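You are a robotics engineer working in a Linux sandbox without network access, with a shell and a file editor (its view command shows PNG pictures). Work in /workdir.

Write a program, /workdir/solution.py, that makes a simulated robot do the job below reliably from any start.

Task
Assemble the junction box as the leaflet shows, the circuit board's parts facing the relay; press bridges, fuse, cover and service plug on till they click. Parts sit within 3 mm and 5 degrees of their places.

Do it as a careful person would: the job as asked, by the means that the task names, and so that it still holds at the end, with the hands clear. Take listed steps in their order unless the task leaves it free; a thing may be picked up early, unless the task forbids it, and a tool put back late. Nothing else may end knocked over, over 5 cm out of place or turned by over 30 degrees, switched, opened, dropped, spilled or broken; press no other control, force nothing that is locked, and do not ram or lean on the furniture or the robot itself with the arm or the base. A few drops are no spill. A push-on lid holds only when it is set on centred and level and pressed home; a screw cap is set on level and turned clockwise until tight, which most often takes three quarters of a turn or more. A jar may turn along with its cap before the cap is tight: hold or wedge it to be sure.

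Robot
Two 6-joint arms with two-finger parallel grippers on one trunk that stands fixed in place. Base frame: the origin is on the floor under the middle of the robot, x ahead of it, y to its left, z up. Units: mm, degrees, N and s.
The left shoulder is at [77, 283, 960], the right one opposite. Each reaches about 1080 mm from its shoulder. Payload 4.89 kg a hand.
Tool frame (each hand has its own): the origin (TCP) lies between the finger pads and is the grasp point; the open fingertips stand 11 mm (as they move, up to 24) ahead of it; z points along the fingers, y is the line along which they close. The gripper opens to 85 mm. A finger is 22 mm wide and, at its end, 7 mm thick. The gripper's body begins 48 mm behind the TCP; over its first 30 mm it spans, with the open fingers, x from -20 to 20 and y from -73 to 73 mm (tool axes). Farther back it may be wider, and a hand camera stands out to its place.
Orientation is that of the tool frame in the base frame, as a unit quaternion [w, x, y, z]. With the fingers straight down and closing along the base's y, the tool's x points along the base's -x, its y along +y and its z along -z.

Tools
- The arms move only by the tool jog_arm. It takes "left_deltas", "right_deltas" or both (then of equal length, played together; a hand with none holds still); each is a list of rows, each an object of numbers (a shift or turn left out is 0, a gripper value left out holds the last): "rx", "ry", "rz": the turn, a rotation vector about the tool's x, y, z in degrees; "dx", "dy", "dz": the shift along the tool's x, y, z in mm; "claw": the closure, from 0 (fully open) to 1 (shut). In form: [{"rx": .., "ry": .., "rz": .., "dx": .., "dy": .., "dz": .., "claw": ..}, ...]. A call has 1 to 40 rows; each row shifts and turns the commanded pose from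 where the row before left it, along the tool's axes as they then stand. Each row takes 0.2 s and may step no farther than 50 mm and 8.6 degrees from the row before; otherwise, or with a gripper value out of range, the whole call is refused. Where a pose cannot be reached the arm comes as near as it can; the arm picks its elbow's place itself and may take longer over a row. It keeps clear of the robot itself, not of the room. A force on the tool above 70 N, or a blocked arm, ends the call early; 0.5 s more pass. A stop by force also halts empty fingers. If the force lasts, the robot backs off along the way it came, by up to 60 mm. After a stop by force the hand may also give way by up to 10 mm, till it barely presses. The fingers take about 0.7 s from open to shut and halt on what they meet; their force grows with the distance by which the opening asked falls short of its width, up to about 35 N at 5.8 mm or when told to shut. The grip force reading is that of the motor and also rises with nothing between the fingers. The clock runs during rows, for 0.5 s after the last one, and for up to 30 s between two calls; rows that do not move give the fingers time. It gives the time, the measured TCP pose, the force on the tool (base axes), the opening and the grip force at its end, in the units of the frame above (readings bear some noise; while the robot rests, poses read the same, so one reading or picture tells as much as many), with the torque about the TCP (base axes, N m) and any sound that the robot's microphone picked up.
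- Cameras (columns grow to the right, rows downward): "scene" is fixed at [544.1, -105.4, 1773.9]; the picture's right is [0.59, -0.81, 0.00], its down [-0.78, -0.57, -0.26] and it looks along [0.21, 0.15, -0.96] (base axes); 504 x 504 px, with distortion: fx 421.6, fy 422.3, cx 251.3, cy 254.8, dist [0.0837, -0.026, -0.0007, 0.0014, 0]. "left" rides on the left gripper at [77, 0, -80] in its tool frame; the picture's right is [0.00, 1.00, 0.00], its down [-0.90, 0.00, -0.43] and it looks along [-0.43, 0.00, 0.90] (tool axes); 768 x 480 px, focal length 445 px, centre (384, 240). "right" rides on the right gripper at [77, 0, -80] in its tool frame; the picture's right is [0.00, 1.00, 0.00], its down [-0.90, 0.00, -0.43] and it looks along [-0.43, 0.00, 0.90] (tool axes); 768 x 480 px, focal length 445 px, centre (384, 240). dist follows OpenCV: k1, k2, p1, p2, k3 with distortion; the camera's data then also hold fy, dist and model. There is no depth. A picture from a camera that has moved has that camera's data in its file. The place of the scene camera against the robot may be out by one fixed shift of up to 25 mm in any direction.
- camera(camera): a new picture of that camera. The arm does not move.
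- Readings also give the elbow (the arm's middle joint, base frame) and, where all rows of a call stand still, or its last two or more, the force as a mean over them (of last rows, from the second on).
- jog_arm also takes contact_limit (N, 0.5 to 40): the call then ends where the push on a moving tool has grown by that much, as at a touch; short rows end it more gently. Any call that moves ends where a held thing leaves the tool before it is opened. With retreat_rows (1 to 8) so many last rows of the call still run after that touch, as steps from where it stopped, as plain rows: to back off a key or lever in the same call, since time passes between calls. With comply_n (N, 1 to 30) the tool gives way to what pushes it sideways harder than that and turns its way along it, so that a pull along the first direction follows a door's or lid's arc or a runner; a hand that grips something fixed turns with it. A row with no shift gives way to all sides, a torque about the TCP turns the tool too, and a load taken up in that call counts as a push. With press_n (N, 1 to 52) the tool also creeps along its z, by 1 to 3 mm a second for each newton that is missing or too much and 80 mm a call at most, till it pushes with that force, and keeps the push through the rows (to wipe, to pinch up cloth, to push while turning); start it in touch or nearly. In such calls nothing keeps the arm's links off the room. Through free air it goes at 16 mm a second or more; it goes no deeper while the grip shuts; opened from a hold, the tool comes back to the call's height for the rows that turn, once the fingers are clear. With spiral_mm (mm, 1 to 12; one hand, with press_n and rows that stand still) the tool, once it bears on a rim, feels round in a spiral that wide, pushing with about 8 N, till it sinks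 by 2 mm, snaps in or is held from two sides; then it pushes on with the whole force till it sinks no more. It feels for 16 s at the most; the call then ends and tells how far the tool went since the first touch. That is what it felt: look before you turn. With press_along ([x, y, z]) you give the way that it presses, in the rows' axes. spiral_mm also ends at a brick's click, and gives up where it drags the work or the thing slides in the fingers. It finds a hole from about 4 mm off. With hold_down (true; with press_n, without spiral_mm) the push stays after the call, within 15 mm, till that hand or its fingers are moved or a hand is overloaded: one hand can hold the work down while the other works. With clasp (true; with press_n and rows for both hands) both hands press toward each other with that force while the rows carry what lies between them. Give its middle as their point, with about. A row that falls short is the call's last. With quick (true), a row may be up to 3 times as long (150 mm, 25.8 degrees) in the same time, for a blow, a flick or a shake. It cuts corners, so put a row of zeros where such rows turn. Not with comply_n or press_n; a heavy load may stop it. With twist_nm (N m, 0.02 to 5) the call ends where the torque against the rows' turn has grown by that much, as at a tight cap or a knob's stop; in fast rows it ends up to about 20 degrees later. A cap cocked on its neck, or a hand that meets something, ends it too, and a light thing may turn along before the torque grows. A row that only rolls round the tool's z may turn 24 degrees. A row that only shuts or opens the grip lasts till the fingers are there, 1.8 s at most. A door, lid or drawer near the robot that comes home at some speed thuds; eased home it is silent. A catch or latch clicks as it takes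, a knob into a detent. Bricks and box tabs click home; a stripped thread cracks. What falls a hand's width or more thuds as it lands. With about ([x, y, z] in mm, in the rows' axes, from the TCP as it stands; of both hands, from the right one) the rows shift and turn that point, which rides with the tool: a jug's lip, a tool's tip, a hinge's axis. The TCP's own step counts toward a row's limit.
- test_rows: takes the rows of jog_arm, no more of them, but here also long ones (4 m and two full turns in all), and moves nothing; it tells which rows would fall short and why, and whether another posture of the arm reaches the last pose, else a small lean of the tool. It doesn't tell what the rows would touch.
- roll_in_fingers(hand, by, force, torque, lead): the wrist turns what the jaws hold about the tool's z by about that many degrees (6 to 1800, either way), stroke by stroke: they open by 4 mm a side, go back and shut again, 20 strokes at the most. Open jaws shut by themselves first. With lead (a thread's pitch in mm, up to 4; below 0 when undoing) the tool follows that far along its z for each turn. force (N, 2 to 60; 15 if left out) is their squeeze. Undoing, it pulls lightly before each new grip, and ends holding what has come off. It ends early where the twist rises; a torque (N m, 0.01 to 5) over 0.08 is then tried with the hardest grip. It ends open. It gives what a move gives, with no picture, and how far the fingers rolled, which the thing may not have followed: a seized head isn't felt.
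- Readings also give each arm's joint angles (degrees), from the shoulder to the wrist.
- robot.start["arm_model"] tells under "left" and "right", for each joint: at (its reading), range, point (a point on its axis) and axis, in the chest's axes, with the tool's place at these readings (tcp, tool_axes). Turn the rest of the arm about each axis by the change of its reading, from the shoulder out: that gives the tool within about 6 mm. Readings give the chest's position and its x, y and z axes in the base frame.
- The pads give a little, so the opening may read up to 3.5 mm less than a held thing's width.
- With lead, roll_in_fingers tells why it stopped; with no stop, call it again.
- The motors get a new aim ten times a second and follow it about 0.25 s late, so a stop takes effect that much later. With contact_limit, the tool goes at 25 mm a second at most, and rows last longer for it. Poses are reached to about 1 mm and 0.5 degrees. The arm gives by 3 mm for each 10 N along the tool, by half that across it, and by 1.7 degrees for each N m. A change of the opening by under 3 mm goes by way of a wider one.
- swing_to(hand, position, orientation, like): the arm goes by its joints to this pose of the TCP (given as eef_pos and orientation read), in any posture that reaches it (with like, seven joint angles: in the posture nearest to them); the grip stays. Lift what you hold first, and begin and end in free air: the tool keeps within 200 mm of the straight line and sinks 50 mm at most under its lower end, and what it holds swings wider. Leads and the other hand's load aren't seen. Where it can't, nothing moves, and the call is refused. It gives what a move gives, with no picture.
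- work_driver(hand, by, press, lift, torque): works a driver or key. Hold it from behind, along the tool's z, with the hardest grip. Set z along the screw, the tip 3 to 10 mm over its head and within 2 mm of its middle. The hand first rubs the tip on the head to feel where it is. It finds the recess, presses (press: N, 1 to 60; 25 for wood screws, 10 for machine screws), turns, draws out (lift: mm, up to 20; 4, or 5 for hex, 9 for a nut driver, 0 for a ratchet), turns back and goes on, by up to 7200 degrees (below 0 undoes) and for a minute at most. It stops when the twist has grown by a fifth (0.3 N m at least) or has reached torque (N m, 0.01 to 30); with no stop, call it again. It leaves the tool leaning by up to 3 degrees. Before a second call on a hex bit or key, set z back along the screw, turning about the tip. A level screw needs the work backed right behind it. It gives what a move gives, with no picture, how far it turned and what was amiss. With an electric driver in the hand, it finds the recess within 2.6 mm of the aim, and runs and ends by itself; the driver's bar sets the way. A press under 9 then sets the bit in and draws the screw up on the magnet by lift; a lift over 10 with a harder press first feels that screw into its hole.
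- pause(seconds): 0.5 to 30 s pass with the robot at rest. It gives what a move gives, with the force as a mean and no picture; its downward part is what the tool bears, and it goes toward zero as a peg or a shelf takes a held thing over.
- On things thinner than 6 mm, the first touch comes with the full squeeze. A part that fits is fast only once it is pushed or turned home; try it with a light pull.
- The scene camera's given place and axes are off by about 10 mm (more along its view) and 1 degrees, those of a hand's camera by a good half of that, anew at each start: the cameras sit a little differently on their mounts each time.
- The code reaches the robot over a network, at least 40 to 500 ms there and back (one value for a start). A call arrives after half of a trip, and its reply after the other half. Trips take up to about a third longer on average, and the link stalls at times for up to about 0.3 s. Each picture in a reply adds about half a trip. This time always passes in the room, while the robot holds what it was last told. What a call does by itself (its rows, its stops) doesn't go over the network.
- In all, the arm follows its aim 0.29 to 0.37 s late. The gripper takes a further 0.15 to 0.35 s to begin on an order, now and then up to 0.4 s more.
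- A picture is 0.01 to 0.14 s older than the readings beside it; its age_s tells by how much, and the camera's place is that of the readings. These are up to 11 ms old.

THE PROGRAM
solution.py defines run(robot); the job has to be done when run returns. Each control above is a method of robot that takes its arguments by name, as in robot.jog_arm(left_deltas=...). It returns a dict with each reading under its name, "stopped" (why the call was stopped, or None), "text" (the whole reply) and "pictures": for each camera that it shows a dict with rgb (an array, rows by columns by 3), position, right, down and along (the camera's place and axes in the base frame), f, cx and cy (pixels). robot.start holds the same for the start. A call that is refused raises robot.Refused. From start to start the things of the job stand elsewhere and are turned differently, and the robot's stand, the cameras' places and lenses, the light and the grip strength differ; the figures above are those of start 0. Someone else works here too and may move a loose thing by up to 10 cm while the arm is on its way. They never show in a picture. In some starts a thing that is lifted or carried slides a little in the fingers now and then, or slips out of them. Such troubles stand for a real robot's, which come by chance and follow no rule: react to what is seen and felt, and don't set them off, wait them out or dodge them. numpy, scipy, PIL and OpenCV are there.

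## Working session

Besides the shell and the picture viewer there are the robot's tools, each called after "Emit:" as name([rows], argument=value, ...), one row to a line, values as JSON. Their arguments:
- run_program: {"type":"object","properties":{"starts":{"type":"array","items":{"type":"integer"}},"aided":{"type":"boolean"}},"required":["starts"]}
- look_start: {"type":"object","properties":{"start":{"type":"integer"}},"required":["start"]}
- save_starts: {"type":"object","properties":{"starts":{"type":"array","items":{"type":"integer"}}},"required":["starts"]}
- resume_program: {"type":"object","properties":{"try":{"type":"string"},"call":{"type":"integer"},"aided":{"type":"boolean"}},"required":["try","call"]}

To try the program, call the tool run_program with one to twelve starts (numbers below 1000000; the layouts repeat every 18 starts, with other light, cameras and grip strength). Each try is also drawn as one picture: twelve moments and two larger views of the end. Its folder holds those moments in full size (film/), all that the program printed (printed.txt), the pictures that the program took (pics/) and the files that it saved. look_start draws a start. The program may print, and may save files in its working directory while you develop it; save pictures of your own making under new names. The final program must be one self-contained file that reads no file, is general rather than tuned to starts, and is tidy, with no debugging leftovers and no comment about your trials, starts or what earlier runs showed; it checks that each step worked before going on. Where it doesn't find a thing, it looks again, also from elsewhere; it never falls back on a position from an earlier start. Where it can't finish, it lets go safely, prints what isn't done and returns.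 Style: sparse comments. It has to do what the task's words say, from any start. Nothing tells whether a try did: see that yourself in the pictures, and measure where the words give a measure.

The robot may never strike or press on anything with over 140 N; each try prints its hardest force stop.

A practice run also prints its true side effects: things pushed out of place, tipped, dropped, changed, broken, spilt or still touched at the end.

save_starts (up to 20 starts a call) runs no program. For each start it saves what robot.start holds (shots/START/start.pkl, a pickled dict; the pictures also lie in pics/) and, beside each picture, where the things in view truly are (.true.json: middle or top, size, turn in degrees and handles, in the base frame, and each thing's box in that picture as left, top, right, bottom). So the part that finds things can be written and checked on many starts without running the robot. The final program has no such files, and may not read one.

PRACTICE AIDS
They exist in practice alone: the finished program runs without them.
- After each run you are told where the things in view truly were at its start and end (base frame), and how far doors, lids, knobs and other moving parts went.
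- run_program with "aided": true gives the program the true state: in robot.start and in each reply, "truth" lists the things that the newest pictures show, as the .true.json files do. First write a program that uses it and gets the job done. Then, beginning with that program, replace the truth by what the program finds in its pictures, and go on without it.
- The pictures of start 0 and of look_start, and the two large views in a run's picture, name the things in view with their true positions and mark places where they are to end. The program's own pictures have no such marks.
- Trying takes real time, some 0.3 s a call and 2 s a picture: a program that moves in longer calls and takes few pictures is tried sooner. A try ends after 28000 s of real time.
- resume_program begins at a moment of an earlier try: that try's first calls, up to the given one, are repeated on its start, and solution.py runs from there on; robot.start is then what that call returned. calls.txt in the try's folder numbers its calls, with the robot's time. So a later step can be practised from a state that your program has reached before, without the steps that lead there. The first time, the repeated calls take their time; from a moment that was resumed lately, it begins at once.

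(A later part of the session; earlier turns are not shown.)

Emit:
run_program(starts=[17], aided=true)

```text
start 17: the program crashed; ended at 0 s after 0 calls; force stops 0; side effects: none; picture: runs/010_start17/film.png
truly, at the start (base frame, mm): junction box base middle [663.0, 59.0, 775.0], turned 2.0 degrees; black contactor middle [768.0, -87.0, 766.0], turned 18.0 degrees; black contactor middle [753.0, -360.0, 766.0], turned -3.0 degrees; blue relay middle [646.0, -87.0, 757.0], turned 113.0 degrees; gold resistor middle [597.0, -256.0, 754.0], turned 9.0 degrees; green circuit board middle [889.0, 240.0, 771.0], turned -88.0 degrees; white fuse middle [709.0, -196.0, 755.0], turned -123.0 degrees; copper bridge middle [844.0, -292.0, 749.0], turned -126.0 degrees; copper bridge middle [631.0, -146.0, 749.0], turned -38.0 degrees; clear cover middle [628.0, 336.0, 783.0], turned -87.0 degrees; orange service plug middle [501.0, 12.0, 765.0], turned 89.0 degrees; board holder middle [894.0, 240.0, 748.0], turned -88.0 degrees; leaflet middle [944.0, -34.0, 873.0], turned -89.0 degrees
truly, at the end (base frame, mm): junction box base middle [663.0, 59.0, 775.0], turned 2.0 degrees; black contactor middle [768.0, -87.0, 766.0], turned 18.0 degrees; black contactor middle [753.0, -360.0, 766.0], turned -3.0 degrees; blue relay middle [646.0, -87.0, 757.0], turned 113.0 degrees; gold resistor middle [597.0, -256.0, 754.0], turned 9.0 degrees; green circuit board middle [889.0, 240.0, 771.0], turned -88.0 degrees; white fuse middle [709.0, -196.0, 755.0], turned -123.0 degrees; copper bridge middle [844.0, -292.0, 749.0], turned -126.0 degrees; copper bridge middle [631.0, -146.0, 749.0], turned -38.0 degrees; clear cover middle [628.0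, 336.0, 783.0], turned -87.0 degrees; orange service plug middle [501.0, 12.0, 765.0], turned 89.0 degrees; board holder middle [894.0, 240.0, 748.0], turned -88.0 degrees; leaflet middle [944.0, -34.0, 873.0], turned -89.0 degrees
Traceback (most recent call last):
  File "solution.py", line 425
    area = extent[0] * max(extent[1], 6)
                                        ^
IndentationError: unindent does not match any outer indentation level
```

```bash
cd /workdir; ls -la . src dev runs
```

```text
.:
total 84
drwxr-xr-x  9 agent agent  4096 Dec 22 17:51 .
drwxr-xr-x 22 root  root   4096 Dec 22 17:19 ..
drwxr-xr-x  2 agent agent  4096 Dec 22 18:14 dev
drwxr-xr-x  2 agent agent  4096 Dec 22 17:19 pics
drwxr-xr-x  8 agent agent  4096 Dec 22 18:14 runs
drwxr-xr-x 80 agent agent  4096 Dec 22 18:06 shots
-rw-r--r--  1 agent agent 42091 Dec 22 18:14 solution.py
drwxr-xr-x  2 agent agent  4096 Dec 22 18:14 src
drwxr-xr-x  3 agent agent  4096 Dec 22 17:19 start0
drwxr-xr-x  2 agent agent  4096 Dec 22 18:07 tmp

dev:
total 68
drwxr-xr-x 2 agent agent 4096 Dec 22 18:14 .
drwxr-xr-x 9 agent agent 4096 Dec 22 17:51 ..
-rw-r--r-- 1 agent agent 2637 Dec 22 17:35 ba.py
-rw-r--r-- 1 agent agent 1514 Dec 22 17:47 col.py
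-rw-r--r-- 1 agent agent  658 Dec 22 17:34 crops.py
-rw-r--r-- 1 agent agent  887 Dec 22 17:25 e1.py
-rw-r--r-- 1 agent agent 1304 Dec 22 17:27 e2.py
-rw-r--r-- 1 agent agent 2189 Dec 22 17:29 e3.py
-rw-r--r-- 1 agent agent 1808 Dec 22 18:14 e4.py
-rw-r--r-- 1 agent agent 3759 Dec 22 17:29 explib.py
-rw-r--r-- 1 agent agent 4815 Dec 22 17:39 geo.py
-rw-r--r-- 1 agent agent 1676 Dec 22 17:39 geo2.py
-rw-r--r-- 1 agent agent  657 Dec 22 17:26 mont.py
-rw-r--r-- 1 agent agent 1526 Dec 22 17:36 ortho.py
-rw-r--r-- 1 agent agent 1487 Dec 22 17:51 t_letters.py
-rw-r--r-- 1 agent agent 2682 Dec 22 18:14 t_scene.py

runs:
total 32
drwxr-xr-x 8 agent agent 4096 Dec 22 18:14 .
drwxr-xr-x 9 agent agent 4096 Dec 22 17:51 ..
drwxr-xr-x 3 agent agent 4096 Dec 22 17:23 002_start3
drwxr-xr-x 4 agent agent 4096 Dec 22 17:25 003_start17
drwxr-xr-x 4 agent agent 4096 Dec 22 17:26 004_start17
drwxr-xr-x 4 agent agent 4096 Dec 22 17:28 005_start17
drwxr-xr-x 4 agent agent 4096 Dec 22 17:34 006_start17
drwxr-xr-x 4 agent agent 4096 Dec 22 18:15 010_start17

src:
total 52
drwxr-xr-x 2 agent agent  4096 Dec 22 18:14 .
drwxr-xr-x 9 agent agent  4096 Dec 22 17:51 ..
-rw-r--r-- 1 agent agent  6612 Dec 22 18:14 1_shapes.py
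-rw-r--r-- 1 agent agent 26666 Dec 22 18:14 2_vision.py
-rw-r--r-- 1 agent agent  7005 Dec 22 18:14 3_arm.py
```

```bash
cd /workdir; cat src/1_shapes.py; cat src/3_arm.py
```

```text
"""Assembles the junction box: finds each part in the pictures, seats it and checks the seat."""
from dataclasses import dataclass
from functools import cached_property
from itertools import product

import cv2
import numpy as np
from numpy.linalg import inv, norm
from scipy.optimize import least_squares
from scipy.spatial import ConvexHull
from scipy.spatial.transform import Rotation


class Trouble(Exception):
    """A step did not work and has to be begun again."""


# ---------------------------------------------------------------- poses (4 x 4, mm and degrees)

def pose(x=0.0, y=0.0, z=0.0, yaw=0.0, pitch=0.0, roll=0.0):
    T = np.eye(4)
    T[:3, :3] = Rotation.from_euler("ZYX", [yaw, pitch, roll], degrees=True).as_matrix()
    T[:3, 3] = x, y, z
    return T


def screw(values):
    """The pose of a shift (first three values) and a rotation vector (last three)."""
    T = np.eye(4)
    T[:3, :3] = Rotation.from_rotvec(values[3:], degrees=True).as_matrix()
    T[:3, 3] = values[:3]
    return T


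def turn_of(T):
    return Rotation.from_matrix(T[:3, :3]).as_rotvec(degrees=True)


def yaw_of(T):
    return np.degrees(np.arctan2(T[1, 0] - T[0, 1], T[0, 0] + T[1, 1]))


def shifted(T, x=0.0, y=0.0, z=0.0):
    T = T.copy()
    T[:3, 3] += x, y, z
    return T


def apply(T, points):
    return np.asarray(points, float) @ T[:3, :3].T + T[:3, 3]


def apart(A, B):
    return norm(A[:3, 3] - B[:3, 3]), norm(turn_of(inv(A) @ B))


def wrap(angle):
    return (angle + 180) % 360 - 180


# ---------------------------------------------------------------- shapes

CORNERS = np.array(list(product((0.0, 1.0), repeat=3)))
# The way in which red, green and blue change from the surroundings into a box.
TINTS = {"dark": (-.58, -.58, -.58), "light": (.58, .58, .58), "warm": (.7, 0, -.7),
         "blue": (-.85, -.35, .4), "green": (-.7, .3, -.4), "any": (0, 0, 0), None: (np.nan,) * 3}


def box(x, y, length, width, foot, top, tint=None, bevel=0.0):
    """A box of a shape; one with no tint only hides and blocks."""
    return [x - length / 2, y - width / 2, foot, x + length / 2, y + width / 2, top, bevel, *TINTS[tint]]


def corners(boxes):
    return boxes[:, None, :3] + CORNERS * (boxes[:, None, 3:6] - boxes[:, None, :3])


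def distance(boxes, points):
    """From each point to the nearest box, below zero inside it."""
    out = np.maximum(boxes[:, :3] - points[:, None], points[:, None] - boxes[:, 3:6])
    return (norm(np.maximum(out, 0), axis=2) + np.minimum(out.max(2), 0)).min(1)


def crossed(boxes, points, eye, skip=0.3):
    """Which boxes stand between each point and the eye."""
    way = eye - points
    way = (way / norm(way, axis=1, keepdims=True))[:, None] + 1e-9
    a = (boxes[:, :3] + 0.05 - points[:, None]) / way
    b = (boxes[:, 3:6] - 0.05 - points[:, None]) / way
    return np.maximum(a, b).min(2) > np.maximum(np.minimum(a, b).max(2), skip)


@dataclass(eq=False)
class Kind:
    name: str
    colour: str
    boxes: np.ndarray
    outline: int = 9        # so many of the first boxes show the colour
    symmetric: bool = True
    grips: tuple = ()       # (turn of the closing line from y, width, y, height of the fingertips)

    def __post_init__(self):
        self.boxes = np.array(self.boxes, float)
        self.points = corners(self.boxes).reshape(-1, 3)
        self.middle = (self.points.min(0) + self.points.max(0)) / 2
        self.radius = norm(self.points - self.middle, axis=1).max()


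SIDES = (1, -1)
CONTACTOR = Kind("contactor", "black", [box(0, 0, 44, 36, 0, 41.6, "dark", .6)]
                 + [box(12 * s, 0, 6, 6, 41.6, 53, "light", 2.9) for s in SIDES]
                 + [box(0, 18.05 * s, 36.2, .1, 18.9, 37.2, "light") for s in SIDES],
                 outline=1, grips=((0, 36, 0, 17), (90, 44, 0, 17)))
BRIDGE = Kind("bridge", "orange", [box(0, 0, 51, 15.8, 0, 11, "warm", .3), box(0, 0, 50.8, 15.8, 11, 19.4, "warm", 1.2)],
              grips=((0, 16, 0, 3), (90, 51, 0, 3)))
FUSE = Kind("fuse", "white", [box(0, 0, 39, 21.7, 0, 30, "any", .6), box(0, 0, 72, 4, 9.5, 21, "any")],
            outline=1, grips=((0, 22, 0, 8), (90, 72, 0, 6)))
RESISTOR = Kind("resistor", "gold", [box(0, 0, 50, 17.8, 0, 25.2, "warm", .6), box(0, 0, 48.5, 15.4, 25.2, 28, "warm")],
                grips=((0, 18, 0, 15), (90, 50, 0, 15)))
RELAY = Kind("relay", "blue", [box(0, 0, 29.8, 23.9, 0, 34, "blue", .6)], grips=((0, 24, 0, 15), (90, 30, 0, 15)))
BOARD = Kind("circuit board", "green", [box(0, 0, 69.8, 1.6, 0, 54.9, "green"), box(-16, -3.85, 22, 6.1, 20.3, 31, "light", .4),
                                        box(14, -1.6, 16, 1.6, 21, 36, "dark", .2)],
             outline=1, symmetric=False, grips=((0, 1.6, 0, 38),))
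PLUG = Kind("service plug", "orange", [box(0, 0, 31, 25.5, 0, 28.5, "warm", .3), box(0, 0, 47.8, 37.9, 28.5, 32.4, "warm", .6),
                                       box(0, 0, 39.8, 13.9, 32.4, 50.1, "warm", 1.5)],
            grips=((0, 14, 0, 34.5), (90, 40, 0, 34.5)))
COVER = Kind("cover", "yellow", [box(82, -12, 50, 30, 69, 69.1, "warm"), box(0, -12, 59.7, 11.7, 69, 86.9, "any", 1.5)]
             + [box(0, 76.3 * s, 246, 3.4, 66, 69, "dark") for s in SIDES]
             + [box(121.3 * s, 0, 3.4, 156, 66, 69, "dark") for s in SIDES] + [box(0, 0, 238, 148, 0, 66)],
             outline=1, symmetric=False, grips=((0, 12, -12, 71.5),))
BASE = Kind("base", "grey", [box(0, 0, 250, 160, 0, 8), box(0, 0, 238, 148, 8, 19.9), box(0, 35, 72, 30, 20, 49.6, "dark", .5),
                             box(0, 35, 18.2, 12.4, 49.6, 69, "warm", 1.5)]
            + [box(-70 + 29.6 * s, -44, 11.5, 11.3, 20, 41.8, "warm") for s in SIDES]
            + [box(-70 + 38 * s, -44, 4, 11, 20, 41.8) for s in SIDES]
            + [box(28 * s, 35, 6, 6, 49.6, 61, "light", 2.9) for s in SIDES], outline=3, symmetric=False)
HOLDER = Kind("board holder", "navy", [box(0, 0, 90, 35.8, 0, 16, "blue", .6), box(0, 0, 70, 3, 16, 59)])
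LEAFLET = Kind("leaflet", "white", [box(0, 15 + 15 * k, 420, 30, 0 if k == 0 else 30 * k - 30, 30 * k + 30) for k in range(9)]
               + [box(0, 96, 420, 193, 0, 5)], symmetric=False)
# Middles of the white lettering on the base: K1, K2, F1, K3, R1.
LETTERS = np.array([[-75.67, 62.9, 20], [74.75, 63, 20], [-70.63, -63.85, 20], [7.77, -63.95, 20], [74.24, -63.9, 20]])


@dataclass(eq=False)
class Thing:
    kind: Kind
    T: np.ndarray
    score: float = 0.0
    blur: float = 0.0       # how far off the pose may be

    @property
    def middle(self):
        return apply(self.T, self.kind.middle)

    @property
    def upright(self):
        return self.T[2, 2] > 0.98


# ---------------------------------------------------------------- the arms

CAMERA = np.array([[0, -0.903, -0.43, 77], [1, 0, 0, 0], [0, -0.43, 0.903, -80], [0, 0, 0, 1]], float)
WIDEST = 85.0


def fingertip(gap):
    """How far the fingertips stand ahead of the TCP."""
    return 24 - 55 * (1 - np.sqrt(1 - ((gap / 2 - 5) / 57) ** 2))


def finger_boxes(gap):
    tip = fingertip(gap)
    return np.array([box(0, s * (gap / 2 + 4), 24, 9, tip - 40, tip + 1) for s in SIDES]
                    + [box(0, s * (gap / 2 + 13), 30, 26, tip - 75, tip - 24) for s in SIDES])


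def hand_balls(gap):
    """Balls (x, y, z, radius) that cover the fingers, the gripper, its camera and the wrist."""
    tip = fingertip(gap)
    return np.array([[x, s * (gap / 2 + 3.7), tip - back, 3.8] for s in SIDES for x in (-7.5, 0, 7.5) for back in (3.8, 11, 19, 27)]
                    + [[x, s * (gap / 2 + 11), tip - back, 10] for s in SIDES for x in (-5, 5) for back in (35, 50)]
                    + [[0, y, -66, 21] for y in (-53, -26, 0, 26, 53)]
                    + [[86, 0, -96, 28], [55, 0, -105, 18], [0, 0, -110, 42], [0, 0, -160, 45], [0, 0, -205, 50], [0, 0, -255, 62]])


def downward(yaw, tilt=0.0):
    """The tool pointing down, leaning by tilt away from its camera."""
    return pose(yaw=yaw, pitch=180 - tilt)


def lean_and_yaw(T):
    axis = np.cross([0, 0, -1], T[:3, 2])
    lean = axis / max(norm(axis), 1e-9) * np.degrees(np.arctan2(norm(axis), -T[2, 2]))
    return lean, yaw_of(screw([0, 0, 0, *-lean]) @ T @ downward(0))


class Arm:
    def __init__(self, robot, side, readings):
        self.robot, self.side, self.readings = robot, side, readings
        model = robot.start["arm_model"][side]
        points, axes = np.array(model["point"]), np.array(model["axis"])
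        self.shoulder = points[0] + robot.start["chest position"]
        self.upper = norm(np.cross(points[3] - points[1], axes[1]))
        self.fore = norm(np.cross(points[4] - points[3], axes[1]))
        self.offset = (points[6] - points[0]) @ axes[1]
        self.wrist = abs((points[6] - points[5]) @ axes[5])
        self.length = (np.array(model["tcp"]) - points[5]) @ -np.array([0, 0, 1.0])
        self.outward = np.sign(self.shoulder[1])
        self.rest = pose(420, 480 * self.outward, 1080) @ downward(0)
        self.mount = np.eye(4)
        self.aim, self.doubt = self.T, 0.1
        self.claw = 0.0
        self.held = None        # a Thing in the tool's frame

    @property
    def T(self):
        w, x, y, z = self.readings[self.side + "_orientation"]
        return shifted(screw([0, 0, 0, *Rotation.from_quat([x, y, z, w]).as_rotvec(degrees=True)]), *self.readings[self.side + "_eef_pos"])

    @property
    def gap(self):
        return self.readings[self.side + "_finger_gap"]

    @property
    def force(self):
        return np.array(self.readings[self.side + "_ft_force"])

    def posture(self, T):
        """The distance from shoulder to wrist, the last joint's angle and the arm's heading."""
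        centre = T[:3, 3] - self.length * T[:3, 2] - self.shoulder
        heading = np.arctan2(centre[1], centre[0]) - np.arcsin(np.clip(self.offset / np.hypot(*centre[:2]), -1, 1))
        ahead = np.array([np.cos(heading), np.sin(heading), 0])
        link = np.cross(T[:3, 2], [-ahead[1], ahead[0], 0])
        link /= norm(link)
        wrist = centre - self.wrist * link
        return np.hypot(wrist @ ahead, wrist[2]), np.degrees(np.arctan2(-link @ T[:3, 1], -link @ T[:3, 0])), np.degrees(heading)

    def reaches(self, T, spare=0.0):
        stretch, roll, _ = self.posture(T)
        return 230 < stretch < self.upper + self.fore - 8 - spare and abs(roll) < 171 - spare / 2

    def line(self, A, B, shares):
        """Poses between two, turning the way round that the last joint allows."""
        (lean_a, yaw_a), (lean_b, yaw_b) = lean_and_yaw(A), lean_and_yaw(B)
        swing = sum(self.posture(B)[1:]) - sum(self.posture(A)[1:])
        turn = swing + wrap(yaw_b - yaw_a - swing)
        return [screw([*(A[:3, 3] + s * (B[:3, 3] - A[:3, 3])), *(lean_a + s * (lean_b - lean_a))]) @ downward(yaw_a + s * turn)
                for s in shares]

    def steps(self, A, B, shift, turn):
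        """How many steps of this size the line takes."""
        poses = self.line(A, B, np.linspace(0, 1, 5))
        return max(apart(A, B)[0] / shift, sum(apart(*pair)[1] for pair in zip(poses, poses[1:])) / turn)

    def call(self, rows, **options):
        reply = self.robot.jog_arm(**{self.side + "_deltas": rows}, **options)
        self.readings.update(reply)
        return reply

    def follow(self, poses, **options):
        """Runs through the poses; gives the reply of the last call."""
        while True:
            rows = []
            for T in poses[:40]:
                step = inv(self.aim) @ T
                rows.append(dict(zip(("dx", "dy", "dz", "rx", "ry", "rz"), map(float, [*step[:3, 3], *turn_of(step)]))))
                self.doubt += norm(step[:3, 3]) * 0.002
                self.aim = T
            reply, poses = self.call(rows, **options), poses[40:]
            if reply["stopped"] or apart(self.aim, self.T)[0] > 15:
                self.aim, self.doubt = self.T, 3.0
                return reply
            if not poses:
                return reply

    def travel(self, waypoints, speed=40.0):
        poses, start = [], self.aim
        for goal in waypoints:
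            count = int(self.steps(start, goal, speed, 7.5) + 3)
            pace = np.minimum(np.minimum(np.arange(count) + 1, (count - np.arange(count)) * 0.9), 3)
            poses += self.line(start, goal, np.cumsum(pace) / pace.sum())
            start = goal
        reply = self.follow(poses + poses[-1:])
        if reply["stopped"] or apart(start, self.T)[0] > 15:
            raise Trouble(f"the {self.side} arm was stopped: {reply['stopped']}")
        self.trust(1.2)

    def trust(self, scatter):
        """Draws the believed aim toward the measured pose, which scatters about the true aim."""
        share = self.doubt / (self.doubt + scatter ** 2)
        error = inv(self.aim) @ self.T
        self.aim = self.aim @ screw([*share * error[:3, 3], *max(share, 0.4) * turn_of(error)])
        self.doubt *= 1 - share

    def creep(self, goal, step, limit=None):
        """A slow straight move; with limit it ends at a touch of that force."""
        count = int(self.steps(self.aim, goal, step, 2.0)) + 1
        reply = self.follow(self.line(self.aim, goal, np.arange(1, count + 1) / count), **({"contact_limit": limit} if limit else {}))
        return reply

    def open_to(self, gap):
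        self.claw = float(np.clip(1 - gap / WIDEST, 0, 1))
        return self.call([{"claw": self.claw}])

    def look(self):
        picture = self.robot.camera(camera=self.side)["pictures"][self.side]
        view = View(picture, self.mount)
        view.tool = self.T
        view.blockers = [(finger_boxes(min(self.gap, WIDEST)), view.tool)]
        return view
```

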